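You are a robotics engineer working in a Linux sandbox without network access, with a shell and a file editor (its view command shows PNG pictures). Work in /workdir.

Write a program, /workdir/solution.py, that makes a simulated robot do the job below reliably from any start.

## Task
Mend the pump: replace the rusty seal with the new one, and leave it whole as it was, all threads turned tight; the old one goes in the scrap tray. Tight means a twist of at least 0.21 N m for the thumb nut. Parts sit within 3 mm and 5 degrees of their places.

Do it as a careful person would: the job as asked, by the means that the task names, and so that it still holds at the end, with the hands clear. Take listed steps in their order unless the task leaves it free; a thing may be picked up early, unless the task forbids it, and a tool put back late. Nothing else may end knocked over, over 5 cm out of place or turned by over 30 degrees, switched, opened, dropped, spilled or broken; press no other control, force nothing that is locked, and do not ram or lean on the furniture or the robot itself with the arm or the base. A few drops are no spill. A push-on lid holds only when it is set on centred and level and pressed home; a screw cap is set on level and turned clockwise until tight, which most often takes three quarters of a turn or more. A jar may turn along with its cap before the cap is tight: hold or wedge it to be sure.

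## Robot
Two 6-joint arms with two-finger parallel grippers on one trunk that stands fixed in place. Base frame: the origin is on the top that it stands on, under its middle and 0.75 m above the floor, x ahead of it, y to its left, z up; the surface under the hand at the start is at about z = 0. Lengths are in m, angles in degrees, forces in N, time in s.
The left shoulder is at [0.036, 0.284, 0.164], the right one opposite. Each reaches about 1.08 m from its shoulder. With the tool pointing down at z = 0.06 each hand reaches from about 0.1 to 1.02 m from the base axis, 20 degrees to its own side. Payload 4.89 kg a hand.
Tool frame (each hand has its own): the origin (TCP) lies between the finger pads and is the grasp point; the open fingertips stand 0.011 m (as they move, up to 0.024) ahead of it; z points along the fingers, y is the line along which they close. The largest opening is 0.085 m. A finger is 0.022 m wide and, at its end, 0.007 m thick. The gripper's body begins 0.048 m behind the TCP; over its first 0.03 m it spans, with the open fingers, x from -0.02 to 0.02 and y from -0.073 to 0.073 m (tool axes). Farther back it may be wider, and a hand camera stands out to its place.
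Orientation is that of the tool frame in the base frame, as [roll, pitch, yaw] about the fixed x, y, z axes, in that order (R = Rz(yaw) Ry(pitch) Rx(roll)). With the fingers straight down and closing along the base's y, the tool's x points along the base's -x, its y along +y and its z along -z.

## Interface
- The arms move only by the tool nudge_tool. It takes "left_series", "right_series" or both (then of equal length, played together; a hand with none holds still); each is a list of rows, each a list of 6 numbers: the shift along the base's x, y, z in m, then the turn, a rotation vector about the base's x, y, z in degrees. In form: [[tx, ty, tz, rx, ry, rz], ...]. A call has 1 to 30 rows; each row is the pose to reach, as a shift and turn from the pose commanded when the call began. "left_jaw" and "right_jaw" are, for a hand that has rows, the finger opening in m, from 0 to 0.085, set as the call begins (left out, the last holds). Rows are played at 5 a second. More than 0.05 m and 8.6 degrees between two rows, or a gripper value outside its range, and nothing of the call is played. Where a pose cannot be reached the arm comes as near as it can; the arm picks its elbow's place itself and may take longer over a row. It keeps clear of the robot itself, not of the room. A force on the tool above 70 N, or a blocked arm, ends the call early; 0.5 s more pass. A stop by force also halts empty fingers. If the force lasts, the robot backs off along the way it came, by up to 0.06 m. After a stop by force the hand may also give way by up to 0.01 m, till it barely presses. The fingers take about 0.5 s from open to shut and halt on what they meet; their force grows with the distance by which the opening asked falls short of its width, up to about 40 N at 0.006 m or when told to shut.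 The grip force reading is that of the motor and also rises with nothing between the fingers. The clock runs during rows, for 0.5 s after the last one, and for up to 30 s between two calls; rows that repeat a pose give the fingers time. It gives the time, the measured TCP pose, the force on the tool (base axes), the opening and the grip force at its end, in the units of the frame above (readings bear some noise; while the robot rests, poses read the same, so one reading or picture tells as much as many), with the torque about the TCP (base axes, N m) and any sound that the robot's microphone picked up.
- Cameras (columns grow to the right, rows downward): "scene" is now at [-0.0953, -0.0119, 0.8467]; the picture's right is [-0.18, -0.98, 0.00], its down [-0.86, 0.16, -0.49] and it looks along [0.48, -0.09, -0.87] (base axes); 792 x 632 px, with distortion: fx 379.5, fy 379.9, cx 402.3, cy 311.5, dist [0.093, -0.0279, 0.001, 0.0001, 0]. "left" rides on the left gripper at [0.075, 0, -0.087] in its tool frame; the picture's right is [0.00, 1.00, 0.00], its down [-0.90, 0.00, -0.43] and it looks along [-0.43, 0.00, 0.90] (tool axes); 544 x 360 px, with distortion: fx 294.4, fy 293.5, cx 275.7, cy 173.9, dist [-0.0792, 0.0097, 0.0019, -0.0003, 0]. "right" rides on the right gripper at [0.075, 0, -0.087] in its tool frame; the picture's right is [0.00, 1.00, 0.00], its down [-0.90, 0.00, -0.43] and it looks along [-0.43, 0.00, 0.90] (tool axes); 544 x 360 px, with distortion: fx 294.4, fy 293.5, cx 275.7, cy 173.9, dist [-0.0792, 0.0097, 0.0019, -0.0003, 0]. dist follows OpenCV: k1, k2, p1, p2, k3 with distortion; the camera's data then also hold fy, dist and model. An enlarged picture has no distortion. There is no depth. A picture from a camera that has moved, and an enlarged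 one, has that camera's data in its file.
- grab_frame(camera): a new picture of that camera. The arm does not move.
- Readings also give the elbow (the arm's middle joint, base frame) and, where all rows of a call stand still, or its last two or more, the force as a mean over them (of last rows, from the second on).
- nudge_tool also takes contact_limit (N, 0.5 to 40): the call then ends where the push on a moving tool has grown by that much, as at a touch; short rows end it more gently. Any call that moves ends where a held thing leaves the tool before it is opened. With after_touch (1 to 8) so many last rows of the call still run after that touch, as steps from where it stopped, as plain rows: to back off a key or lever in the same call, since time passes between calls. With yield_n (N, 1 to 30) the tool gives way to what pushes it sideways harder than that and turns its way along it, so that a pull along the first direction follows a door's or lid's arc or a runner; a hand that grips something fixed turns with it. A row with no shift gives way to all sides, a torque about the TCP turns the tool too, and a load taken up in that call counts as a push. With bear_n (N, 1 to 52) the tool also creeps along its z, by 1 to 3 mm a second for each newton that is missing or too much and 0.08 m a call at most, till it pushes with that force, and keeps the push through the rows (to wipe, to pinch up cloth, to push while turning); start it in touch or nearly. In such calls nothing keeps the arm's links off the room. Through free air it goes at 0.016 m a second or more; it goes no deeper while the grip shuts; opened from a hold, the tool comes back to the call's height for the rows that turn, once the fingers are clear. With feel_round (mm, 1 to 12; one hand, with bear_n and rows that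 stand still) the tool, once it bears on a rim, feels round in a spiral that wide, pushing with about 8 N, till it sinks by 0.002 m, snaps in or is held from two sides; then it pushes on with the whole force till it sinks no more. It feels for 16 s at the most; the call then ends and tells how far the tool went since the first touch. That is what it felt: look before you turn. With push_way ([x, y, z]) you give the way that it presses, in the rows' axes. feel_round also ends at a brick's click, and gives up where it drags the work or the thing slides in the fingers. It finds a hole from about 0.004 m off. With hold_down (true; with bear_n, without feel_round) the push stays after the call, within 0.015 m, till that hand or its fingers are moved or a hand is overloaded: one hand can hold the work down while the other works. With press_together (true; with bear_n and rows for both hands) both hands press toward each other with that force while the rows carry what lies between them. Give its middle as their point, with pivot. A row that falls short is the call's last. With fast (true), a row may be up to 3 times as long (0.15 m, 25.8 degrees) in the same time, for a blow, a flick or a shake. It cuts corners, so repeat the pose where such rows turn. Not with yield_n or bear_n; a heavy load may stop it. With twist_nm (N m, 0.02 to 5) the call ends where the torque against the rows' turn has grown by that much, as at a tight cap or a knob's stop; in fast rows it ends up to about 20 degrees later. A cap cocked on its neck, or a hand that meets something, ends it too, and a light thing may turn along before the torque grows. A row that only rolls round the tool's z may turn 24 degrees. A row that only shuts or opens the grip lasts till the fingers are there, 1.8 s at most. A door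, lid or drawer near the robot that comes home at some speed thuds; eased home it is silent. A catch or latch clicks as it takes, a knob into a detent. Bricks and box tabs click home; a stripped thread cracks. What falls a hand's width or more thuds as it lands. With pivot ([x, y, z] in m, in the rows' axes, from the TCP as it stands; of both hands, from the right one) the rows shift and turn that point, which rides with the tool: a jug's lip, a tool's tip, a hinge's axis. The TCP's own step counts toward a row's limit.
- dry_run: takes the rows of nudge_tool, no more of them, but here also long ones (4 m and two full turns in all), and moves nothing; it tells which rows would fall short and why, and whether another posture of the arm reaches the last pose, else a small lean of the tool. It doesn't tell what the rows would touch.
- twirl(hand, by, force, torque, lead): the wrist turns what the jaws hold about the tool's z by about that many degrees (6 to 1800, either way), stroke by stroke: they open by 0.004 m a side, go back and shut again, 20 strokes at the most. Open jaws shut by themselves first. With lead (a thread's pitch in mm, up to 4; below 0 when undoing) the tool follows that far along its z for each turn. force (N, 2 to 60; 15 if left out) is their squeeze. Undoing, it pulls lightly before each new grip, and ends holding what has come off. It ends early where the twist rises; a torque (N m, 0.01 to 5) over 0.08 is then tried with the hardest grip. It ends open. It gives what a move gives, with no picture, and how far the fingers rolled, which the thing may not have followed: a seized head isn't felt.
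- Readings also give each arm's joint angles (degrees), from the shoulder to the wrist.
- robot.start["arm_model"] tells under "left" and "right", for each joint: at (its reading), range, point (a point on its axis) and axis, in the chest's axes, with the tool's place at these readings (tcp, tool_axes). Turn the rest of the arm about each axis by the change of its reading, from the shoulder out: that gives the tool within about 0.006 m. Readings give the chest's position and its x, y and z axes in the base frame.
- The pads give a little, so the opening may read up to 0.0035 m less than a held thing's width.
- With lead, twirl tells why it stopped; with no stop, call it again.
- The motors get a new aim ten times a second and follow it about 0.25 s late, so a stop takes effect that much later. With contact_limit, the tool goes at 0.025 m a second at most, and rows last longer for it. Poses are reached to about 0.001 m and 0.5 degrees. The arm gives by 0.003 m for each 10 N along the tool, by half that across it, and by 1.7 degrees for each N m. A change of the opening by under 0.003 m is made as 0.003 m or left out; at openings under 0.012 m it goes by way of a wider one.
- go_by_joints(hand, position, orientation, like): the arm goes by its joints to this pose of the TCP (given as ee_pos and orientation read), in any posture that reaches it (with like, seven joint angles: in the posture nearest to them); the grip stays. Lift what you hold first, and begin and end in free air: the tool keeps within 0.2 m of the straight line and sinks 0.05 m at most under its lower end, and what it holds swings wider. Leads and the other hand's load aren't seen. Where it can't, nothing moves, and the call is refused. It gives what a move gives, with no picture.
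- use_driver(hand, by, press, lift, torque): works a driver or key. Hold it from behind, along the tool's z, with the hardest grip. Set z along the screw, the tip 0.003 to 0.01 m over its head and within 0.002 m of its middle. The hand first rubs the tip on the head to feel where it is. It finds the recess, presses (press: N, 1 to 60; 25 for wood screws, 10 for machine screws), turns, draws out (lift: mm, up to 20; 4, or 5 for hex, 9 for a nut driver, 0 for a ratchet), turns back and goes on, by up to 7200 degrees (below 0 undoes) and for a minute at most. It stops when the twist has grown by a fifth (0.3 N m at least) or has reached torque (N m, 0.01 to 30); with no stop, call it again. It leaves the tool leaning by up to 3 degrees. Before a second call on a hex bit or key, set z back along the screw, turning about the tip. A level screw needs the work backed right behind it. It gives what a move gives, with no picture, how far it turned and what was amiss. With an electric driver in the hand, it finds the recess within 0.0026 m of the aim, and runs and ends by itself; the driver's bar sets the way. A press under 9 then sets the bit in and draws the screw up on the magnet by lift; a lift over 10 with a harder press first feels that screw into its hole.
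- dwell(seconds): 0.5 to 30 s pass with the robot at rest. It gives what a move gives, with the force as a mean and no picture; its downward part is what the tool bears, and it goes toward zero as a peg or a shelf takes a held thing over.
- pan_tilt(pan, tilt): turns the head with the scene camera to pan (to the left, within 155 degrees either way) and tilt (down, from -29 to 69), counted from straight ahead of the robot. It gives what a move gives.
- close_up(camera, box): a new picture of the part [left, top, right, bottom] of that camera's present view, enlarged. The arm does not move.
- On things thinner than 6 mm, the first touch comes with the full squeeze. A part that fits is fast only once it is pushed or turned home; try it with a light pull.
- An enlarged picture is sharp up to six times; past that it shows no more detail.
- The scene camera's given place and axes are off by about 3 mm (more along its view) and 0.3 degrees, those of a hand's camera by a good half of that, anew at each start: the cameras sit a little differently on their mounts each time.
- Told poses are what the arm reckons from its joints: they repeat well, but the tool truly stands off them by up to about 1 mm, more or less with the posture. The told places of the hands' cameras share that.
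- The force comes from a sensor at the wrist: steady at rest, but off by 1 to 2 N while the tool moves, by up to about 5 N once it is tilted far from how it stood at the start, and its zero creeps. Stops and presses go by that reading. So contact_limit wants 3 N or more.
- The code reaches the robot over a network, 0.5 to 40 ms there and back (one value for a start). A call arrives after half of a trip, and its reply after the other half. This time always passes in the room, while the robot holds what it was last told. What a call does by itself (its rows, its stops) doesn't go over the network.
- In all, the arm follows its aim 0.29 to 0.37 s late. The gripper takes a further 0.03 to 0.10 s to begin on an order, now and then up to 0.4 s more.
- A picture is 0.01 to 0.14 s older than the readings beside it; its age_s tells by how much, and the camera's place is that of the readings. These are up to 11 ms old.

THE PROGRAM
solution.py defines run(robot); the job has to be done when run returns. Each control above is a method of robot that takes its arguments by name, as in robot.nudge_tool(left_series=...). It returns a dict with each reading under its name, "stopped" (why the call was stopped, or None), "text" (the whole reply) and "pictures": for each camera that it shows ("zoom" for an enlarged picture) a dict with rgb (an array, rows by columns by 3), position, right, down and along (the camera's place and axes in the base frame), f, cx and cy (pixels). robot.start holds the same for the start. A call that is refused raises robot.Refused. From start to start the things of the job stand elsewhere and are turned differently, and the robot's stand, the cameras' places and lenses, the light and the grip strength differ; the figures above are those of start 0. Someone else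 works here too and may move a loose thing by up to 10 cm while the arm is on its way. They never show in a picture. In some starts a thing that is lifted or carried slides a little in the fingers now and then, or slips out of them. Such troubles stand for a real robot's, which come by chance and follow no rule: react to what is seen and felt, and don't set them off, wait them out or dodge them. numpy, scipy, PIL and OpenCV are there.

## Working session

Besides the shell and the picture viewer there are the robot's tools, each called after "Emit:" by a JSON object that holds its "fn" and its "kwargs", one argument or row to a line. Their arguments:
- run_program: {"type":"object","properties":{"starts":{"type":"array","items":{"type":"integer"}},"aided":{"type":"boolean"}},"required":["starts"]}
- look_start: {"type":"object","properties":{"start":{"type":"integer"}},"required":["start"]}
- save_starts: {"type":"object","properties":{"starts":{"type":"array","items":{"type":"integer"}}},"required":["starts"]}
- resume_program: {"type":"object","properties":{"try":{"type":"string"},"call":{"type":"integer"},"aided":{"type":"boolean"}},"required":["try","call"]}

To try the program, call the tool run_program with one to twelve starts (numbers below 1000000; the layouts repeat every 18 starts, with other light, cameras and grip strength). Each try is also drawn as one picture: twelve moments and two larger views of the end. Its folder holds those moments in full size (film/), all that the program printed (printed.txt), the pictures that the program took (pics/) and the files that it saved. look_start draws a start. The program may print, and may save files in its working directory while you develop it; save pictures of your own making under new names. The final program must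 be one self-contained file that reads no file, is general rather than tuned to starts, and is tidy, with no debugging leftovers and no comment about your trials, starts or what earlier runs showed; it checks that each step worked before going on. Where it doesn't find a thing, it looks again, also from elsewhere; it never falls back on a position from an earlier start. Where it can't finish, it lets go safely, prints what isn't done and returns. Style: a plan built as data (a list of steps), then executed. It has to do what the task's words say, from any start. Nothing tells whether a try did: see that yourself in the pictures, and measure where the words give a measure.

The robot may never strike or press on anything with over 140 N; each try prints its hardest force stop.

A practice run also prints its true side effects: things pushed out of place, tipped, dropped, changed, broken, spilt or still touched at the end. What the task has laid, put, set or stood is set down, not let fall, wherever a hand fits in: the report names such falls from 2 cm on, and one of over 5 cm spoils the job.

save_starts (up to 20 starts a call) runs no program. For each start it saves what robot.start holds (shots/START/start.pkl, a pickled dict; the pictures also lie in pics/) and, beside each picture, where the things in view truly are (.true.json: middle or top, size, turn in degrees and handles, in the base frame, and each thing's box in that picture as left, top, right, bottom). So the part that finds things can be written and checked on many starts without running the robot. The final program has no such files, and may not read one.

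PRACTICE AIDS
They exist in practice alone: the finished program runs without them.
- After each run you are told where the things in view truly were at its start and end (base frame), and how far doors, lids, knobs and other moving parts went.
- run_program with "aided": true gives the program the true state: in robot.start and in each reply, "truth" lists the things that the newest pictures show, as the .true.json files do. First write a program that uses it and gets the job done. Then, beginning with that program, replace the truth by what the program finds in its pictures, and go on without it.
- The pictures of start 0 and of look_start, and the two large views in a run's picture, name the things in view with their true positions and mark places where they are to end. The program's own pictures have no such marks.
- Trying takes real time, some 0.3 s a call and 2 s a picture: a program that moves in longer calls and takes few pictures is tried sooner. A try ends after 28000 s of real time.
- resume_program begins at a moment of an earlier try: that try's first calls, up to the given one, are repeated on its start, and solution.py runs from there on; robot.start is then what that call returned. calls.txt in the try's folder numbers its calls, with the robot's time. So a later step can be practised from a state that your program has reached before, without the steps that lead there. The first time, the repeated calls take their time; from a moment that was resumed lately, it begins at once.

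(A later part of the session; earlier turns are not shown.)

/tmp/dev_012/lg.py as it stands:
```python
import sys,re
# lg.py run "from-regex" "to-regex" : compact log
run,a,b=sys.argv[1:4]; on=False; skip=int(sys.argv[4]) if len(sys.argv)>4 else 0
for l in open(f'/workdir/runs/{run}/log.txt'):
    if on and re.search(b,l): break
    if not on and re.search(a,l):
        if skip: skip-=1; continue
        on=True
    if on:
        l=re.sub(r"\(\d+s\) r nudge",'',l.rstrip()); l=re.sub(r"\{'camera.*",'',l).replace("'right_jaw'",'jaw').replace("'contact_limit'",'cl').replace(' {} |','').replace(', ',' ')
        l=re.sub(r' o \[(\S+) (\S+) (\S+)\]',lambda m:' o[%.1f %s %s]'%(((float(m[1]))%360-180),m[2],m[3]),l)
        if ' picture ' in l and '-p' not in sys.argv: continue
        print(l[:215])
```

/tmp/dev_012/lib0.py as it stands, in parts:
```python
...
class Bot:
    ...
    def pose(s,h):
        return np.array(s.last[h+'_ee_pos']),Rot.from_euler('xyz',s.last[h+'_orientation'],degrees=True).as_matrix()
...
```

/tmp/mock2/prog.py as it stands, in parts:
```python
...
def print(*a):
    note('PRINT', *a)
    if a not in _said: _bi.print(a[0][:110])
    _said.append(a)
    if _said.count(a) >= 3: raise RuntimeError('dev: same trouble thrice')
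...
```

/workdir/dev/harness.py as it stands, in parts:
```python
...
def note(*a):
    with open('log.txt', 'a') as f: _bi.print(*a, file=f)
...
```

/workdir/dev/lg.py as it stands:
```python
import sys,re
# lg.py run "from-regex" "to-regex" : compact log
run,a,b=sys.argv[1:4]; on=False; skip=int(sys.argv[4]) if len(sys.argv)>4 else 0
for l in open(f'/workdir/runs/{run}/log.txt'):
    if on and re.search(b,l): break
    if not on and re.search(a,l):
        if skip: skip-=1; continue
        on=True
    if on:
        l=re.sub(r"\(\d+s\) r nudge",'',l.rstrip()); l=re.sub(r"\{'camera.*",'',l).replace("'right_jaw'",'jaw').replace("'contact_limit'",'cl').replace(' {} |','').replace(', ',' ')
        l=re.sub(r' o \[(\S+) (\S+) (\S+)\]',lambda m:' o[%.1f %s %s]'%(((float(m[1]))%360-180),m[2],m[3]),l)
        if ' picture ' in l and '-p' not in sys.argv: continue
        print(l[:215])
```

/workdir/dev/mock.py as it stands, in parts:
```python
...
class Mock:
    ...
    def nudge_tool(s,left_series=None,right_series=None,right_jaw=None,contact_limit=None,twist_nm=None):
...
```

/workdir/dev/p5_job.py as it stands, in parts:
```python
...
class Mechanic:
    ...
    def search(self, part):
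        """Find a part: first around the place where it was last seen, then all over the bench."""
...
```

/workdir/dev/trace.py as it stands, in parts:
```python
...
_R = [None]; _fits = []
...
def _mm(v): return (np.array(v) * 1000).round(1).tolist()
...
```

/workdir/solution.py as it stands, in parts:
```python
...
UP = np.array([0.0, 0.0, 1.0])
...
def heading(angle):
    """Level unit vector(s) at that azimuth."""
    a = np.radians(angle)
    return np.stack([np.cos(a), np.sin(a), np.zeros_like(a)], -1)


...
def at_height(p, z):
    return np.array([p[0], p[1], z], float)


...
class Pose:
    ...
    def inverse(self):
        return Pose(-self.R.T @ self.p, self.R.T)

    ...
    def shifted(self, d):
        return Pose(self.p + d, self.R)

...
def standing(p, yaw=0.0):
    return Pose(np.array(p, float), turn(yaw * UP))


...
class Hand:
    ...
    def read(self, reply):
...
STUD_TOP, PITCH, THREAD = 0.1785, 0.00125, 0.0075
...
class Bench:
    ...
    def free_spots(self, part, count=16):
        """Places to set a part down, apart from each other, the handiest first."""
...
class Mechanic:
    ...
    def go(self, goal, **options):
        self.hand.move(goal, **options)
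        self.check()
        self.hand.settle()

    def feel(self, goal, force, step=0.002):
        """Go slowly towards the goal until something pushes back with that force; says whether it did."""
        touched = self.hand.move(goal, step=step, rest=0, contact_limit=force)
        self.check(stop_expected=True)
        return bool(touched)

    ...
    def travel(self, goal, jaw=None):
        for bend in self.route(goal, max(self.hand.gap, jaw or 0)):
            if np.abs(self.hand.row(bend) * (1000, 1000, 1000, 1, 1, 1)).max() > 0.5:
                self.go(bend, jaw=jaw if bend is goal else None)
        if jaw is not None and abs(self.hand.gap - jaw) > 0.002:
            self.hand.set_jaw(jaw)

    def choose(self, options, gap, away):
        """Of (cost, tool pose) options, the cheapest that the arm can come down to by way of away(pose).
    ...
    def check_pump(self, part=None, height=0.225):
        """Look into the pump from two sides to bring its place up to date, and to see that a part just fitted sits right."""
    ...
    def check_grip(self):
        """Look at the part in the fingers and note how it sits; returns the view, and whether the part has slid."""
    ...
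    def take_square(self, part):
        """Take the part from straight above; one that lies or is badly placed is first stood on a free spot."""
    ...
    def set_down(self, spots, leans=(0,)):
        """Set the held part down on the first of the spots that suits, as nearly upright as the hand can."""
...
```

```bash
cd /workdir; for s in 116 117 121; do echo "=== $s"; python3 dev/lg.py 013_start$s "STEP screw nut 1" "STEP see" | grep -E "STEP|grip |grasped|stud|PRINT|cl: 8|INJECT|heard" | sed -e 's/STOP stopped in row \([0-9]*\).*/STOP \1/' | cut -c1-190; done
```

```text
=== 116
STEP screw nut 1 tight
   grasped nut 1 [0.1 -0.0 26.9] tilt 179.9
   grip nut 1  [0.1 -0.0 26.9] tilt 179.9 steady 0.92 slid 0.89 n 80 slid at [0.4 -0.0 26.7] world [258.0 100.0 206.2] TRUE [0.259 0.1 0.215] tilt 1 yaw 96.0
   stud [195.3 100.0] share 0.67 [47]
  #985 t=1202 n=13 {cl: 8} | p [0.2563 0.1004 0.2045] o[-0.3 0.1 28.9] F [0.0 -0.5 0.1] T [0.02 0.07 0.02] gap 0.026 43.2 q6 -153.4 STOP 7
   grip nut 1  [0.1 -0.1 26.9] tilt 179.9 steady 0.91 slid 0.90 n 80 slid at [0.3 -0.1 26.8] world [258.3 100.3 206.4] TRUE [0.259 0.101 0.215] tilt 0 yaw 96.0
   stud [195.5 100.1] share 0.69 [47]
  #989 t=1207 n=13 {cl: 8} | p [0.2568 0.0997 0.2048] o[0.4 0.3 28.4] F [-0.5 -0.6 0.0] T [0.01 -0.01 0.03] gap 0.026 43.9 q6 -153.3 STOP 7
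   grip nut 1  [0.2 -0.1 26.9] tilt 179.8 steady 0.92 slid 0.90 n 79 slid at [0.4 -0.1 26.7] world [258.9 100.0 206.4] TRUE [0.26 0.1 0.215] tilt 0 yaw 96.0
   stud [195.7 100.2] share 0.69 [47]
  #993 t=1211 n=12 {cl: 8} | p [0.2583 0.1003 0.2055] o[-0.2 0.0 28.9] F [-0.2 0.1 0.5] T [-0.02 -0.03 0.01] gap 0.026 44.2 q6 -153.6 STOP 6
   grip nut 1  [0.2 -0.1 26.9] tilt 179.8 steady 0.92 slid 0.87 n 79 slid at [0.4 -0.1 26.7] world [259.0 100.6 205.9] TRUE [0.26 0.101 0.215] tilt 0 yaw 96.0
   stud [195.5 100.4] share 0.66 [46]
  #997 t=1216 n=13 {cl: 8} | p [0.2579 0.1012 0.2055] o[0.4 0.3 28.9] F [-0.6 -0.4 0.5] T [0.04 -0.08 0.03] gap 0.026 43.6 q6 -153.8 STOP 7
   grip nut 1  [0.2 -0.1 26.8] tilt 179.8 steady 0.91 slid 0.87 n 79 slid at [0.3 -0.1 26.8] world [258.6 101.4 206.1] TRUE [0.259 0.102 0.215] tilt 0 yaw 96.0
   stud [196.1 100.7] share 0.76 [47]
  #1001 t=1220 n=13 {cl: 8} | p [0.2578 0.1008 0.2056] o[0.2 0.0 28.8] F [0.2 0.1 0.4] T [-0.02 0.02 0.02] gap 0.026 43.8 q6 -153.6 STOP 7
   grip nut 1  [0.2 -0.1 26.8] tilt 179.8 steady 0.91 slid 0.87 n 79 slid at [0.3 -0.1 26.7] world [258.5 100.9 206.5] TRUE [0.259 0.101 0.215] tilt 0 yaw 96.0
   stud [196.2 100.6] share 0.81 [47]
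  #1005 t=1225 n=12 {cl: 8} | p [0.2586 0.0999 0.2054] o[0.2 0.0 28.8] F [0.5 0.0 0.9] T [0.03 0.06 0.02] gap 0.026 43.8 q6 -153.8 STOP 7
   grip nut 1  [0.3 -0.2 26.8] tilt 179.7 steady 0.84 slid 0.85 n 80 slid at [0.4 -0.2 26.9] world [370.0 -98.3 49.5] TRUE [0.37 -0.098 0.058] tilt 1 yaw -113.0
PRINT screw nut 1 tight: the nut 1 did not go into its place
STEP screw nut 1 tight
   grasped nut 1 [0.4 -0.1 26.6] tilt 179.8
   grip nut 1  [0.4 -0.1 26.6] tilt 179.8 steady 0.93 slid 0.94 n 79 slid at [0.6 -0.1 26.5] world [258.0 100.5 205.5] TRUE [0.259 0.101 0.214] tilt 0 yaw 96.0
   stud [195.0 100.0] share 0.68 [46]
  #1049 t=1280 n=13 {cl: 8} | p [0.256 0.0998 0.2041] o[-0.1 0.1 28.6] F [-1.0 -0.8 0.5] T [0.02 0.05 0.01] gap 0.0256 43.9 q6 -153.2 STOP 7
   grip nut 1  [0.4 -0.1 26.6] tilt 179.7 steady 0.92 slid 0.89 n 79 slid at [0.5 -0.1 26.5] world [257.6 100.2 207.0] TRUE [0.258 0.1 0.216] tilt 0 yaw 96.0
   stud [195.0 100.0] share 0.66 [47]
  #1053 t=1284 n=13 {cl: 8} | p [0.256 0.0995 0.2039] o[-0.2 0.2 29.1] F [-0.1 -0.8 0.8] T [0.05 0.07 0.02] gap 0.0256 43.4 q6 -153.7 STOP 7
   grip nut 1  [0.4 -0.1 26.6] tilt 179.7 steady 0.93 slid 0.93 n 79 slid at [0.6 -0.1 26.4] world [258.2 99.8 206.0] TRUE [0.259 0.1 0.215] tilt 0 yaw 96.0
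   stud [195.1 100.0] share 0.66 [47]
  #1057 t=1289 n=13 {cl: 8} | p [0.258 0.0998 0.2055] o[-0.1 0.2 28.6] F [0.4 -0.1 0.7] T [0.07 0.05 0.02] gap 0.0256 43.7 q6 -153.4 STOP 7
   grip nut 1  [0.4 -0.1 26.6] tilt 179.7 steady 0.93 slid 0.93 n 79 slid at [0.6 -0.1 26.4] world [258.9 100.3 206.1] TRUE [0.26 0.1 0.215] tilt 0 yaw 96.0
   stud [195.0 100.0] share 0.62 [44]
  #1061 t=1293 n=13 {cl: 8} | p [0.2562 0.1006 0.2042] o[-0.1 0.5 29.1] F [-2.1 -0.3 1.4] T [-0.01 0.15 0.01] gap 0.0256 43.8 q6 -153.7 STOP 7
   grip nut 1  [0.4 -0.1 26.6] tilt 179.6 steady 0.93 slid 0.91 n 79 slid at [0.6 -0.1 26.3] world [258.0 101.6 206.5] TRUE [0.259 0.102 0.215] tilt 0 yaw 96.0
   stud [194.9 100.1] share 0.63 [46]
  #1065 t=1299 n=13 {cl: 8} | p [0.2554 0.0998 0.1951] o[-0.2 0.3 28.6] F [0.2 -0.6 0.8] T [0.03 0.03 0.03] gap 0.0256 43.8 q6 -153.1 STOP 12
STEP screw nut 2 tight
PRINT screw nut 2 tight: the nut 2 is not where it was
STEP screw nut 2 tight
   grasped nut 2 [0.1 -0.0 27.0] tilt 179.8
PRINT screw nut 2 tight: the nut 2 slipped out of the fingers
STEP screw nut 2 tight
   grasped nut 2 [-4.9 0.0 13.9] tilt 19.8
   grip nut 2  [-4.8 -0.0 14.0] tilt 19.8 steady 0.47 slid 0.62 n 130 slid at [-6.7 -0.1 16.9] world [377.8 -95.3 67.4] TRUE [0.37 -0.098 0.066] tilt 104 yaw 105.0
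   grasped nut 2 [-9.6 0.0 24.7] tilt 130.0
   grip nut 2  [-9.5 -0.0 24.7] tilt 129.9 steady 0.87 slid 0.87 n 86 slid at [-9.1 -0.0 24.3] world [370.2 -98.4 50.5] TRUE [0.37 -0.099 0.06] tilt 1 yaw 113.0
   grasped nut 2 [0.1 -0.1 26.8] tilt 179.7
   grip nut 2  [0.1 -0.1 26.8] tilt 179.7 steady 0.87 slid 0.86 n 81 slid at [-0.0 -0.1 27.0] world [164.1 154.7 206.0] TRUE [0.165 0.155 0.214] tilt 0 yaw 24.0
   stud [194.7 100.2] share 0.81 [47]
  #1303 t=1609 n=12 {cl: 8} | p [0.1636 0.1531 0.2039] o[0.1 0.3 92.1] F [0.2 -1.2 -0.5] T [0.05 0.06 0.02] gap 0.026 43.8 q6 154.4 STOP 7
   grip nut 2  [0.1 -0.1 26.8] tilt 179.8 steady 0.88 slid 0.88 n 79 slid at [-0.2 -0.1 27.1] world [164.0 154.8 206.6] TRUE [0.164 0.155 0.215] tilt 0 yaw 25.0
   stud [194.7 100.3] share 0.83 [47]
  #1307 t=1613 n=13 {cl: 8} | p [0.164 0.1532 0.2045] o[0.1 0.3 92.0] F [0.1 -1.8 0.9] T [0.04 0.07 0.01] gap 0.026 44.0 q6 154.4 STOP 7
   grip nut 2  [0.1 -0.1 26.8] tilt 179.8 steady 0.87 slid 0.89 n 79 slid at [-0.1 -0.1 27.0] world [164.1 154.0 206.4] TRUE [0.164 0.154 0.215] tilt 0 yaw 25.0
   stud [194.8 100.2] share 0.82 [47]
  #1311 t=1618 n=13 {cl: 8} | p [0.1638 0.1535 0.2045] o[0.1 0.3 91.5] F [0.3 -1.2 0.8] T [0.03 0.1 0.02] gap 0.026 43.8 q6 154.9 STOP 7
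   grip nut 2  [0.1 -0.1 26.8] tilt 179.9 steady 0.88 slid 0.85 n 79 slid at [-0.4 -0.1 27.3] world [165.0 153.6 206.4] TRUE [0.165 0.154 0.215] tilt 0 yaw 24.0
   stud [194.9 100.0] share 0.82 [47]
  #1315 t=1623 n=13 {cl: 8} | p [0.1639 0.1548 0.2057] o[0.1 -0.1 92.0] F [0.6 -0.2 0.9] T [0.05 0.06 0.02] gap 0.026 43.3 q6 154.4 STOP 7
   grip nut 2  [0.1 -0.1 26.8] tilt 179.9 steady 0.86 slid 0.87 n 79 slid at [-0.4 -0.1 27.3] world [164.2 154.8 206.6] TRUE [0.164 0.155 0.215] tilt 0 yaw 25.0
   stud [194.9 100.2] share 0.82 [47]
  #1319 t=1628 n=13 {cl: 8} | p [0.1633 0.1526 0.1954] o[0.2 0.1 91.5] F [0.3 -5.0 1.0] T [0.04 0.07 0.02] gap 0.026 43.7 q6 154.9 STOP 11
STEP screw nut 3 tight
   grasped nut 3 [0.3 -0.0 27.4] tilt 179.9
PRINT screw nut 3 tight: the nut 3 slipped out of the fingers
=== 117
STEP screw nut 1 tight
   grasped nut 1 [0.2 0.2 26.9] tilt 179.8
   grip nut 1  [0.1 0.1 26.9] tilt 179.9 steady 0.93 slid 0.94 n 78 slid at [0.2 0.1 26.9] world [258.1 100.7 206.5] TRUE [0.258 0.101 0.215] tilt 0 yaw 96.0
   stud [195.8 100.3] share 0.70 [47]
  #896 t=1143 n=13 {cl: 8} | p [0.2568 0.1003 0.2043] o[-0.2 -0.1 28.5] F [-0.8 -0.7 0.5] T [0.07 0.02 0.03] gap 0.0259 39.6 q6 -153.1 STOP 7
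   grip nut 1  [0.1 0.1 26.9] tilt 179.9 steady 0.94 slid 0.94 n 78 slid at [0.2 0.1 27.0] world [258.1 101.0 206.1] TRUE [0.258 0.101 0.215] tilt 0 yaw 96.0
   stud [195.8 100.2] share 0.69 [47]
  #900 t=1148 n=13 {cl: 8} | p [0.2572 0.1002 0.2048] o[0.1 0.2 28.5] F [-0.1 0.0 1.2] T [0.0 0.01 0.02] gap 0.0259 40.1 q6 -153.3 STOP 8
   grip nut 1  [0.2 0.0 26.9] tilt 179.9 steady 0.94 slid 0.94 n 78 slid at [0.2 0.0 26.9] world [258.4 100.5 205.9] TRUE [0.259 0.1 0.214] tilt 0 yaw 96.0
   stud [195.9 100.3] share 0.67 [47]
  #904 t=1152 n=12 {cl: 8} | p [0.2589 0.1003 0.2066] o[-0.1 -0.1 28.9] F [0.2 -0.1 1.4] T [0.07 0.0 0.02] gap 0.0259 39.7 q6 -153.7 STOP 6
   grip nut 1  [1.0 0.1 27.2] tilt 179.7 steady 0.82 slid 0.93 n 78 slid at [0.5 0.0 27.6] world [259.9 101.0 205.9] TRUE [0.26 0.101 0.214] tilt 4 yaw 97.0
   stud [195.5 100.1] share 0.66 [41]
  #908 t=1157 n=12 {cl: 8} | p [0.2566 0.1002 0.201] o[-0.1 -0.1 28.9] F [0.3 -1.2 1.1] T [0.05 0.08 0.02] gap 0.0259 39.6 q6 -153.5 STOP 9
   grip nut 1  [1.1 0.0 27.2] tilt 179.5 steady 0.88 slid 0.92 n 78 slid at [0.8 0.1 27.2] world [258.1 101.5 205.8] TRUE [0.257 0.101 0.213] tilt 3 yaw 96.0
   stud [195.8 100.1] share 0.70 [44]
  #912 t=1163 n=12 {cl: 8} | p [0.2558 0.0994 0.1966] o[-0.4 -0.6 28.4] F [0.3 -0.9 1.8] T [0.07 -0.03 0.03] gap 0.0259 39.6 q6 -152.7 STOP 11
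STEP screw nut 2 tight
   grasped nut 2 [-0.0 0.1 26.5] tilt 179.8
   grip nut 2  [0.0 0.0 26.5] tilt 179.8 steady 0.87 slid 0.86 n 100 slid at [-0.7 0.0 27.4] world [164.6 154.5 206.4] TRUE [0.165 0.155 0.215] tilt 0 yaw 123.0
   stud [195.3 100.7] share 0.82 [47]
  #973 t=1274 n=12 {cl: 8} | p [0.164 0.1539 0.1952] o[-0.1 0.3 84.2] F [-0.2 -0.6 1.6] T [-0.01 -0.03 0.02] gap 0.0275 39.7 q6 162.3 STOP 11
STEP screw nut 3 tight
   grasped nut 3 [0.0 0.2 26.9] tilt 179.8
   grip nut 3  [0.0 0.1 26.9] tilt 179.8 steady 0.94 slid 0.95 n 75 slid at [0.1 0.1 26.9] world [165.0 47.6 206.1] TRUE [0.165 0.048 0.214] tilt 0 yaw 102.0
   stud [195.7 100.4] share 0.69 [47]
  #1038 t=1399 n=13 {cl: 8} | p [0.1641 0.0467 0.2038] o[-0.1 0.1 34.2] F [0.2 -0.4 0.4] T [0.06 0.03 0.01] gap 0.0256 39.5 q6 -153.0 STOP 7
   grip nut 3  [0.1 0.1 26.9] tilt 179.8 steady 0.94 slid 0.94 n 75 slid at [0.1 0.1 26.9] world [164.7 46.7 206.5] TRUE [0.165 0.047 0.215] tilt 0 yaw 102.0
   stud [195.7 100.3] share 0.75 [47]
  #1042 t=1404 n=13 {cl: 8} | p [0.1641 0.0466 0.204] o[0.3 0.5 34.2] F [-0.2 -0.9 0.0] T [0.04 -0.01 0.0] gap 0.0256 39.8 q6 -153.3 STOP 8
   grip nut 3  [0.0 0.1 26.9] tilt 179.7 steady 0.95 slid 0.95 n 75 slid at [0.1 0.1 26.9] world [164.3 47.1 207.2] TRUE [0.164 0.047 0.215] tilt 0 yaw 102.0
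   stud [195.7 100.5] share 0.66 [47]
  #1046 t=1408 n=13 {cl: 8} | p [0.1647 0.0468 0.2049] o[0.0 0.1 34.2] F [-0.5 -0.6 1.1] T [0.0 0.09 0.02] gap 0.0256 39.4 q6 -153.1 STOP 7
   grip nut 3  [0.0 0.0 26.9] tilt 179.7 steady 0.96 slid 0.96 n 75 slid at [0.0 0.0 26.9] world [166.1 47.4 206.7] TRUE [0.166 0.047 0.215] tilt 0 yaw 102.0
   stud [195.9 100.7] share 0.71 [47]
  #1050 t=1413 n=13 {cl: 8} | p [0.1645 0.0476 0.2054] o[-0.1 0.1 34.2] F [-0.1 -0.6 1.1] T [0.03 0.0 0.02] gap 0.0256 39.9 q6 -153.1 STOP 7
   grip nut 3  [0.1 0.0 26.9] tilt 179.7 steady 0.94 slid 0.94 n 75 slid at [0.2 0.0 26.8] world [164.9 48.1 206.0] TRUE [0.165 0.048 0.214] tilt 1 yaw 102.0
   stud [196.0 100.6] share 0.69 [47]
  #1054 t=1418 n=13 {cl: 8} | p [0.1643 0.0468 0.2041] o[0.3 0.4 34.2] F [-0.7 -0.7 0.3] T [0.03 -0.06 0.01] gap 0.0256 40.0 q6 -153.3 STOP 7
   grip nut 3  [0.1 0.0 26.9] tilt 179.7 steady 0.93 slid 0.94 n 75 slid at [0.1 0.0 26.9] world [164.4 47.2 206.8] TRUE [0.165 0.047 0.215] tilt 1 yaw 102.0
   stud [195.7 100.5] share 0.73 [47]
  #1058 t=1423 n=13 {cl: 8} | p [0.1644 0.0462 0.204] o[0.0 0.1 34.7] F [-0.4 -0.7 -0.1] T [0.01 0.04 0.01] gap 0.0256 40.0 q6 -153.6 STOP 7
   grip nut 3  [0.1 0.0 26.9] tilt 179.6 steady 0.88 slid 0.91 n 75 slid at [-0.1 0.0 27.4] world [369.2 -97.8 49.7] TRUE [0.369 -0.098 0.058] tilt 0 yaw -112.0
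PRINT screw nut 3 tight: the nut 3 did not go into its place
STEP screw nut 3 tight
   grasped nut 3 [-0.1 0.1 26.4] tilt 179.9
   grip nut 3  [-0.1 0.0 26.4] tilt 180.0 steady 0.93 slid 0.93 n 78 slid at [0.0 0.0 26.3] world [165.1 47.4 206.1] TRUE [0.165 0.048 0.215] tilt 1 yaw 102.0
   stud [195.9 100.4] share 0.67 [47]
  #1102 t=1481 n=12 {cl: 8} | p [0.1642 0.0469 0.2041] o[0.0 0.2 34.2] F [-0.8 -0.6 1.0] T [0.07 -0.01 0.01] gap 0.0256 40.4 q6 -153.1 STOP 7
   grip nut 3  [-0.1 -0.0 26.4] tilt 180.0 steady 0.91 slid 0.92 n 79 slid at [-0.0 -0.0 26.3] world [165.5 46.8 206.2] TRUE [0.166 0.047 0.215] tilt 1 yaw 102.0
   stud [195.7 100.6] share 0.68 [47]
  #1106 t=1486 n=13 {cl: 8} | p [0.1647 0.0466 0.2042] o[0.0 0.2 34.2] F [-0.9 -0.6 1.1] T [0.0 0.05 0.0] gap 0.0256 40.1 q6 -153.2 STOP 7
   grip nut 3  [-0.1 -0.0 26.4] tilt 180.0 steady 0.91 slid 0.91 n 79 slid at [-0.0 -0.0 26.3] world [165.1 46.8 206.4] TRUE [0.165 0.047 0.215] tilt 1 yaw 102.0
   stud [195.8 100.6] share 0.70 [47]
  #1110 t=1490 n=13 {cl: 8} | p [0.1654 0.0467 0.2048] o[0.0 0.1 34.2] F [0.0 -0.3 1.7] T [0.02 0.05 0.01] gap 0.0256 40.2 q6 -153.2 STOP 7
   grip nut 3  [-0.1 -0.0 26.4] tilt 180.0 steady 0.93 slid 0.93 n 79 slid at [-0.1 0.0 26.4] world [166.7 47.5 206.1] TRUE [0.167 0.047 0.215] tilt 1 yaw 102.0
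   stud [195.6 100.6] share 0.63 [43]
  #1114 t=1495 n=13 {cl: 8} | p [0.1643 0.0479 0.2047] o[-0.4 -0.2 33.7] F [-0.5 -0.4 1.0] T [-0.04 -0.03 0.0] gap 0.0256 39.5 q6 -152.3 STOP 7
   grip nut 3  [-0.1 0.0 26.3] tilt 180.0 steady 0.93 slid 0.92 n 79 slid at [-0.1 -0.0 26.3] world [165.3 48.0 206.3] TRUE [0.165 0.048 0.215] tilt 1 yaw 101.0
   stud [195.6 100.7] share 0.62 [46]
  #1118 t=1500 n=13 {cl: 8} | p [0.1638 0.0469 0.2038] o[-0.1 -0.4 34.2] F [0.0 -0.6 1.0] T [-0.06 -0.03 0.02] gap 0.0256 39.6 q6 -152.9 STOP 7
   grip nut 3  [-0.1 0.0 26.3] tilt 180.0 steady 0.92 slid 0.92 n 79 slid at [-0.2 0.0 26.4] world [163.9 46.8 206.4] TRUE [0.164 0.047 0.215] tilt 1 yaw 102.0
   stud [195.8 100.3] share 0.74 [47]
  #1122 t=1505 n=12 {cl: 8} | p [0.1644 0.0461 0.2033] o[-0.1 0.2 34.2] F [-0.9 -0.1 0.1] T [0.05 -0.03 0.0] gap 0.0256 39.9 q6 -153.1 STOP 7
   grip nut 3  [-0.1 -0.0 26.4] tilt 180.0 steady 0.85 slid 0.88 n 79 slid at [-0.2 -0.0 26.8] world [369.9 -97.6 49.9] TRUE [0.369 -0.098 0.058] tilt 0 yaw -112.0
PRINT screw nut 3 tight: the nut 3 did not go into its place
STEP screw nut 3 tight
   grasped nut 3 [0.1 0.2 26.9] tilt 179.8
   grip nut 3  [0.1 0.1 26.9] tilt 179.8 steady 0.95 slid 0.95 n 75 slid at [0.3 0.1 26.8] world [164.8 47.1 206.2] TRUE [0.165 0.047 0.215] tilt 0 yaw 102.0
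   stud [195.6 100.6] share 0.74 [47]
  #1166 t=1562 n=13 {cl: 8} | p [0.1641 0.0467 0.2045] o[0.1 0.0 34.2] F [0.1 -0.9 1.3] T [0.07 0.03 0.02] gap 0.0256 40.2 q6 -153.1 STOP 7
   grip nut 3  [0.1 0.1 26.9] tilt 179.8 steady 0.92 slid 0.91 n 75 slid at [0.3 0.1 26.8] world [164.6 47.4 206.1] TRUE [0.165 0.047 0.215] tilt 0 yaw 101.0
   stud [195.6 100.6] share 0.72 [47]
  #1170 t=1566 n=13 {cl: 8} | p [0.1643 0.0467 0.2046] o[0.3 0.2 33.8] F [0.1 -0.4 1.4] T [-0.04 0.02 0.01] gap 0.0256 39.5 q6 -152.9 STOP 7
   grip nut 3  [0.2 0.1 26.9] tilt 179.7 steady 0.93 slid 0.93 n 75 slid at [0.3 0.1 26.7] world [164.9 47.1 206.0] TRUE [0.165 0.047 0.214] tilt 0 yaw 101.0
   stud [195.6 100.6] share 0.73 [47]
  #1174 t=1571 n=13 {cl: 8} | p [0.1658 0.0469 0.2061] o[0.3 0.2 33.8] F [0.2 0.2 1.5] T [-0.01 -0.02 -0.01] gap 0.0256 39.4 q6 -153.1 STOP 7
   grip nut 3  [0.1 0.1 26.9] tilt 179.7 steady 0.95 slid 0.95 n 75 slid at [0.2 0.1 26.8] world [166.0 47.5 205.7] TRUE [0.166 0.048 0.214] tilt 0 yaw 102.0
   stud [195.5 100.5] share 0.62 [44]
  #1178 t=1576 n=13 {cl: 8} | p [0.1647 0.0477 0.2054] o[0.1 0.3 34.2] F [0.3 -1.1 1.5] T [0.01 0.01 0.02] gap 0.0256 39.7 q6 -153.2 STOP 7
   grip nut 3  [0.2 0.1 26.9] tilt 179.7 steady 0.94 slid 0.93 n 75 slid at [0.3 0.0 26.7] world [165.0 48.2 206.5] TRUE [0.165 0.048 0.215] tilt 0 yaw 102.0
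   stud [195.7 100.7] share 0.71 [47]
  #1182 t=1581 n=13 {cl: 8} | p [0.1642 0.0465 0.2044] o[0.1 0.3 34.2] F [-0.3 -0.7 1.6] T [0.04 -0.01 0.01] gap 0.0256 39.8 q6 -153.2 STOP 8
   grip nut 3  [0.2 0.1 26.9] tilt 179.7 steady 0.93 slid 0.92 n 75 slid at [0.2 0.0 26.8] world [164.3 47.6 206.1] TRUE [0.164 0.048 0.214] tilt 0 yaw 101.0
   stud [195.6 100.5] share 0.74 [47]
  #1186 t=1586 n=13 {cl: 8} | p [0.1636 0.0458 0.1954] o[0.2 0.2 33.8] F [-0.1 0.0 1.5] T [0.02 0.03 0.04] gap 0.0256 39.4 q6 -152.8 STOP 12
    def f(*a): note('STEP' task); return action(*a)
=== 121
STEP screw nut 1 tight
   grasped nut 1 [-0.1 0.3 27.5] tilt 179.9
   grip nut 1  [-0.1 0.2 27.5] tilt 179.8 steady 0.93 slid 0.95 n 77 slid at [-0.3 0.1 27.9] world [257.1 151.1 206.7] TRUE [0.257 0.151 0.215] tilt 0 yaw 98.0
   stud [195.0 150.5] share 0.62 [47]
  #1000 t=1288 n=13 {cl: 8} | p [0.2566 0.1499 0.1961] o[0.1 0.2 31.0] F [-0.2 -0.6 0.7] T [0.0 0.04 -0.02] gap 0.0256 43.4 q6 -152.9 STOP 11
STEP screw nut 2 tight
   grasped nut 2 [-1.0 0.1 27.1] tilt 179.9
   grip nut 2  [-0.9 0.1 27.2] tilt 180.0 steady 0.85 slid 0.86 n 100 slid at [-1.3 0.1 27.7] world [164.0 204.6 206.7] TRUE [0.164 0.205 0.215] tilt 0 yaw 130.0
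   stud [195.2 150.7] share 0.74 [47]
  #1061 t=1398 n=12 {cl: 8} | p [0.164 0.2041 0.1955] o[0.0 0.2 86.1] F [0.5 -4.1 1.3] T [-0.07 0.15 0.0] gap 0.0279 44.0 q6 162.2 STOP 10
STEP screw nut 3 tight
   grasped nut 3 [-0.7 0.2 27.4] tilt 179.8
   grip nut 3  [-0.7 0.1 27.4] tilt 179.9 steady 0.91 slid 0.90 n 100 slid at [-1.5 0.1 28.4] world [163.8 97.0 206.7] TRUE [0.164 0.097 0.215] tilt 0 yaw 81.0
   stud [195.3 150.4] share 0.70 [46]
  #1126 t=1523 n=13 {cl: 8} | p [0.1648 0.0968 0.2044] o[-0.1 0.0 37.3] F [0.0 -0.9 -0.7] T [-0.05 0.1 -0.01] gap 0.0279 43.6 q6 -153.4 STOP 7
   grip nut 3  [-0.7 0.1 27.4] tilt 180.0 steady 0.90 slid 0.90 n 100 slid at [-0.8 0.1 27.5] world [165.1 97.4 207.0] TRUE [0.165 0.097 0.215] tilt 1 yaw 80.0
   stud [195.5 150.5] share 0.69 [47]
  #1130 t=1528 n=13 {cl: 8} | p [0.1652 0.0972 0.2053] o[-0.1 0.0 37.3] F [0.5 -0.8 0.3] T [-0.06 0.16 -0.02] gap 0.0279 43.8 q6 -153.4 STOP 7
   grip nut 3  [-0.7 0.1 27.4] tilt 180.0 steady 0.91 slid 0.89 n 100 slid at [-1.5 0.1 28.3] world [164.9 97.1 206.7] TRUE [0.165 0.097 0.215] tilt 0 yaw 80.0
   stud [195.5 150.5] share 0.73 [47]
  #1134 t=1533 n=12 {cl: 8} | p [0.1648 0.097 0.2051] o[-0.1 0.0 36.8] F [0.4 -0.7 0.1] T [-0.06 0.16 -0.02] gap 0.0279 43.6 q6 -152.9 STOP 7
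   grip nut 3  [-0.7 0.1 27.4] tilt 180.0 steady 0.92 slid 0.92 n 100 slid at [-0.7 0.1 27.5] world [165.3 97.8 207.0] TRUE [0.165 0.098 0.215] tilt 1 yaw 81.0
   stud [195.5 150.6] share 0.71 [47]
  #1138 t=1538 n=13 {cl: 8} | p [0.1649 0.098 0.2055] o[0.2 0.2 37.2] F [0.4 -0.7 0.9] T [-0.05 0.15 -0.03] gap 0.0279 44.2 q6 -153.4 STOP 7
   grip nut 3  [-0.7 0.1 27.4] tilt 180.0 steady 0.91 slid 0.90 n 100 slid at [-0.8 0.1 27.5] world [164.5 98.4 206.5] TRUE [0.165 0.098 0.215] tilt 1 yaw 81.0
   stud [195.7 150.7] share 0.71 [46]
  #1142 t=1542 n=12 {cl: 8} | p [0.1645 0.0971 0.204] o[0.1 0.2 37.2] F [0.7 -1.4 -0.8] T [-0.02 0.13 -0.03] gap 0.0279 44.1 q6 -153.4 STOP 7
   grip nut 3  [-0.7 0.1 27.4] tilt 180.0 steady 0.91 slid 0.90 n 100 slid at [-1.5 0.1 28.3] world [164.2 97.8 207.5] TRUE [0.164 0.098 0.216] tilt 0 yaw 81.0
   stud [195.7 150.7] share 0.71 [46]
  #1146 t=1548 n=13 {cl: 8} | p [0.1648 0.0968 0.2043] o[-0.1 0.0 36.8] F [1.1 0.0 -0.7] T [-0.06 0.19 -0.05] gap 0.0279 44.2 q6 -153.0 STOP 8
   grip nut 3  [-0.7 0.1 27.5] tilt 179.9 steady 0.84 slid 0.84 n 100 slid at [-1.6 0.1 28.8] world [369.0 -98.2 50.2] TRUE [0.369 -0.098 0.058] tilt 1 yaw -136.0
PRINT screw nut 3 tight: the nut 3 did not go into its place
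STEP screw nut 3 tight
   grasped nut 3 [-0.3 0.2 27.1] tilt 179.9
   grip nut 3  [-0.3 0.1 27.1] tilt 179.9 steady 0.91 slid 0.91 n 100 slid at [-0.5 0.1 27.4] world [164.4 97.3 206.7] TRUE [0.164 0.097 0.215] tilt 0 yaw 80.0
   stud [195.2 150.4] share 0.59 [47]
  #1190 t=1606 n=13 {cl: 8} | p [0.1639 0.0969 0.2041] o[0.0 -0.1 37.3] F [0.4 0.0 -0.9] T [-0.03 0.05 -0.05] gap 0.0279 44.6 q6 -153.5 STOP 8
   grip nut 3  [-0.3 0.1 27.1] tilt 179.9 steady 0.91 slid 0.91 n 100 slid at [-0.3 0.1 27.2] world [164.0 97.0 206.8] TRUE [0.164 0.097 0.215] tilt 0 yaw 80.0
   stud [195.3 150.6] share 0.67 [47]
  #1194 t=1611 n=12 {cl: 8} | p [0.1643 0.0967 0.2047] o[0.0 0.0 36.8] F [-0.2 -1.0 0.5] T [-0.12 0.13 -0.03] gap 0.0279 44.5 q6 -153.0 STOP 7
   grip nut 3  [-0.3 0.1 27.1] tilt 179.8 steady 0.91 slid 0.91 n 100 slid at [-0.3 0.1 27.2] world [164.4 97.6 206.2] TRUE [0.164 0.097 0.214] tilt 1 yaw 81.0
   stud [195.5 150.6] share 0.66 [47]
  #1198 t=1616 n=12 {cl: 8} | p [0.1653 0.0978 0.2057] o[0.2 0.4 37.2] F [0.8 -0.8 0.0] T [-0.03 0.13 -0.05] gap 0.0279 43.8 q6 -153.5 STOP 7
   grip nut 3  [-0.3 0.1 27.1] tilt 179.8 steady 0.92 slid 0.92 n 100 slid at [-0.3 0.1 27.2] world [165.8 97.5 206.2] TRUE [0.166 0.098 0.214] tilt 1 yaw 81.0
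   stud [195.7 150.5] share 0.72 [47]
  #1202 t=1621 n=13 {cl: 8} | p [0.1654 0.0981 0.2059] o[0.2 0.3 37.1] F [0.8 -0.3 0.9] T [0.04 0.09 -0.02] gap 0.0279 43.6 q6 -153.4 STOP 7
   grip nut 3  [-0.3 0.1 27.1] tilt 179.8 steady 0.92 slid 0.92 n 100 slid at [-0.3 0.1 27.1] world [165.3 98.0 206.9] TRUE [0.166 0.098 0.215] tilt 1 yaw 81.0
   stud [195.5 150.7] share 0.77 [47]
  #1206 t=1626 n=12 {cl: 8} | p [0.1642 0.0978 0.205] o[-0.2 0.0 37.1] F [-0.1 -0.3 0.4] T [-0.09 0.07 -0.01] gap 0.0279 44.1 q6 -153.1 STOP 7
   grip nut 3  [-0.3 0.1 27.1] tilt 179.9 steady 0.91 slid 0.91 n 100 slid at [-0.4 0.1 27.2] world [164.0 98.1 207.2] TRUE [0.164 0.098 0.215] tilt 1 yaw 81.0
   stud [195.5 150.8] share 0.64 [46]
  #1210 t=1630 n=13 {cl: 8} | p [0.1648 0.0966 0.2039] o[0.1 0.3 37.1] F [0.3 -0.8 -0.3] T [-0.02 0.1 -0.03] gap 0.0279 44.2 q6 -153.4 STOP 8
   grip nut 3  [-0.3 0.1 27.2] tilt 179.8 steady 0.84 slid 0.85 n 100 slid at [-1.1 0.1 28.4] world [369.7 -97.9 50.1] TRUE [0.37 -0.098 0.058] tilt 1 yaw -137.0
PRINT screw nut 3 tight: the nut 3 did not go into its place
STEP screw nut 3 tight
   grasped nut 3 [-0.0 0.2 27.0] tilt 179.9
   grip nut 3  [-0.0 0.1 27.0] tilt 180.0 steady 0.89 slid 0.89 n 100 slid at [-0.8 0.1 28.0] world [164.2 97.0 206.6] TRUE [0.164 0.097 0.215] tilt 0 yaw 80.0
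   stud [195.2 150.7] share 0.66 [46]
  #1254 t=1689 n=12 {cl: 8} | p [0.164 0.0969 0.2046] o[0.1 0.3 37.7] F [0.0 -0.7 0.4] T [-0.08 0.08 -0.02] gap 0.0279 43.6 q6 -153.9 STOP 7
   grip nut 3  [-0.0 0.1 27.1] tilt 179.9 steady 0.91 slid 0.91 n 100 slid at [-0.3 0.0 27.5] world [164.1 97.4 206.3] TRUE [0.164 0.097 0.214] tilt 0 yaw 81.0
   stud [195.4 150.6] share 0.67 [46]
  #1258 t=1694 n=13 {cl: 8} | p [0.1645 0.0966 0.2048] o[-0.2 -0.1 37.2] F [0.2 -0.6 -0.1] T [-0.1 0.13 -0.03] gap 0.0279 43.9 q6 -153.3 STOP 8
    def f(*a): note('STEP' task); return action(*a)
```

```bash
cd /workdir; cat dev/build.sh; python3 - <<'E'
import glob,re,collections
for r in sorted(glob.glob('runs/012_*')+glob.glob('runs/013_*')):
    step='';c=collections.OrderedDict()
    for l in open(r+'/log.txt'):
        if l.startswith('STEP'): step=l[5:].strip().replace('fit the ','').replace('screw ','').replace(' tight','').replace('press on the shaft ','')
        if "'contact_limit': 8}" in l:
            m=re.search(r'\| p \[\S+, \S+, (\S+)\]',l); c.setdefault(step,[]).append(round(float(m[1])*1000))
    print(r[5:],' '.join('%s:%s'%(k.replace(' ',''),','.join(map(str,v[:6]))) for k,v in c.items()))
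E
```

```text
#!/bin/bash
# build.sh [extra footer files]  -> solution.py
cd /workdir; cat dev/p1_geom.py dev/p2_vision.py dev/p3_hand.py dev/p4_bench.py dev/p5_job.py "$@" > solution.py
012_start0 newseal:152,152 impeller:171 cap:186 diffuser:179 cover:206 nut1:195 nut2:195 nut3:195
012_start11 newseal:152,152 impeller:172 cap:186 diffuser:179 cover:206 nut1:196 nut2:195 nut3:195
012_start14 
012_start2 newseal:152,152 impeller:172 cap:185 diffuser:180 cover:208 nut1:204,205,205,205,196 nut2:205,205,206,206,204,195 nut3:195
012_start21 newseal:152,152 impeller:171 cap:190 diffuser:179 cover:206 nut1:196 nut2:195 nut3:195
012_start5 newseal:153,152 impeller:171 cap:185 diffuser:179 cover:206 nut1:196 nut2:195 nut3:196
013_start109 newseal:152,152 impeller:171 cap:185,190 diffuser:179 cover:206 nut1:195 nut2:196 nut3:195
013_start112 newseal:189,152,152 impeller:171 cap:185,185 diffuser:179 cover:206 nut1:196 nut2:196 nut3:204,204,204,205,195
013_start114 newseal:152,152 impeller:171 cap:190 diffuser:179 cover:206 nut1:204,195 nut2:195 nut3:195
013_start115 newseal:152,152 impeller:171 cap:190 diffuser:180 cover:206 nut1:196 nut2:195 nut3:204,196
013_start116 newseal:152,152 impeller:171 cap:185 diffuser:179 cover:206 nut1:204,205,206,206,206,205 nut2:204,204,204,206,195
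013_start117 newseal:152,152 impeller:172 cap:189 diffuser:179 cover:233,209 nut1:204,205,207,201,197 nut2:195 nut3:204,204,205,205,204,204
013_start118 newseal:152,152 impeller:171 cap:185,190,190 diffuser:184,179 cover:206 nut1:196 nut2:196 nut3:197
013_start120 newseal:164,163,190,191,190,164 impeller:171 cap:191,190,189
013_start121 newseal:152,152 impeller:171 cap:185,185 diffuser:179 cover:206 nut1:196 nut2:196 nut3:204,205,205,206,204,204
013_start123 newseal:152,152 impeller:172 cap:185 diffuser:179 cover:206 nut1:196 nut2:196 nut3:204,205,205,205,196
013_start124 newseal:152,152 impeller:171 cap:185 diffuser:179 cover:206 nut1:195 nut2:195 nut3:195
013_start125 newseal:152,152 impeller:171 cap:185 diffuser:179 nut2:195
```

```bash
cd /workdir; cp -r dev /tmp/dev_013; cat > dev/e8.py <<'E'

def make_plan(m):
    _R[0] = m.hand.robot; _R.append(m)
    part = m.bench.parts; hand, bench = m.hand, m.bench
    k = int(np.asarray(hand.robot.start['pictures']['right']['rgb']).sum()); rng = np.random.default_rng(k)
    nut = part['nut %d' % (1 + k % 3)]
    def trial():
        m.take_square(nut)
        def tool_at(spin): return (bench.pump * nut.seat * standing(THREAD * UP, spin)) * m.grip.inverse()
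        spins = np.arange(-180.0, 180.0, 15.0)
        clear = (STUD_TOP + 0.006 - nut.seat.p[2] - THREAD) * UP; hover = clear + 0.022 * UP
        options = [(0.02 * abs(s), tool_at(s)) for s in spins]
        chosen = m.choose(options, nut.jaw, lambda pose: pose.shifted(hover))
        spin = next(s for s, (_, pose) in zip(spins, options) if pose is chosen)
        m.travel(tool_at(spin).shifted(hover))
        for off in (0.001, 0.0015, 0.002, 0.003, 0.001, 0.0015):
            view, slid = m.check_grip()
            a = rng.uniform(0, 360); goal = tool_at(spin).shifted(off * heading(a))
            m.go(goal.shifted(clear), step=0.012)
            m.feel(goal.shifted(-0.008 * UP), 8)
            first = hand.pose.p[2] - goal.p[2]; t0 = hand.robot.last['time']; text = ''
            if first > 0.003:
                r = hand.robot.nudge_tool(right_series=[[0] * 6] * 2, bear_n=8, feel_round=4)
                hand.read(r); hand.aim = hand.pose
                text = ' / '.join(l for l in r['text'].split('\n') if not l.startswith(('left', 'right_', 'chest', 'head', 'time', 'right joints')))
            note('TRIAL off %.1f az %.0f first %.1f end %.1f dxy %s dt %.1f | %s' % (off * 1000, a, first * 1000, (hand.pose.p[2] - goal.p[2]) * 1000, _mm(hand.pose.p - tool_at(spin).p)[:2], hand.robot.last['time'] - t0, text))
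            m.go(Pose(at_height(hand.aim.p, goal.p[2] + hover[2]), goal.R), step=0.005)
        m.check_grip(); m.set_down(bench.free_spots(nut)); m.check_pump()
    return [('left', m.clear_view, []), ('survey', m.survey, []), ('unscrew', m.unscrew, [nut]), ('trial', trial, [])]
E
dev/build.sh dev/harness.py dev/trace.py dev/e8.py; python3 -c "import ast;ast.parse(open('solution.py').read())"
```

```text
(no output)
```

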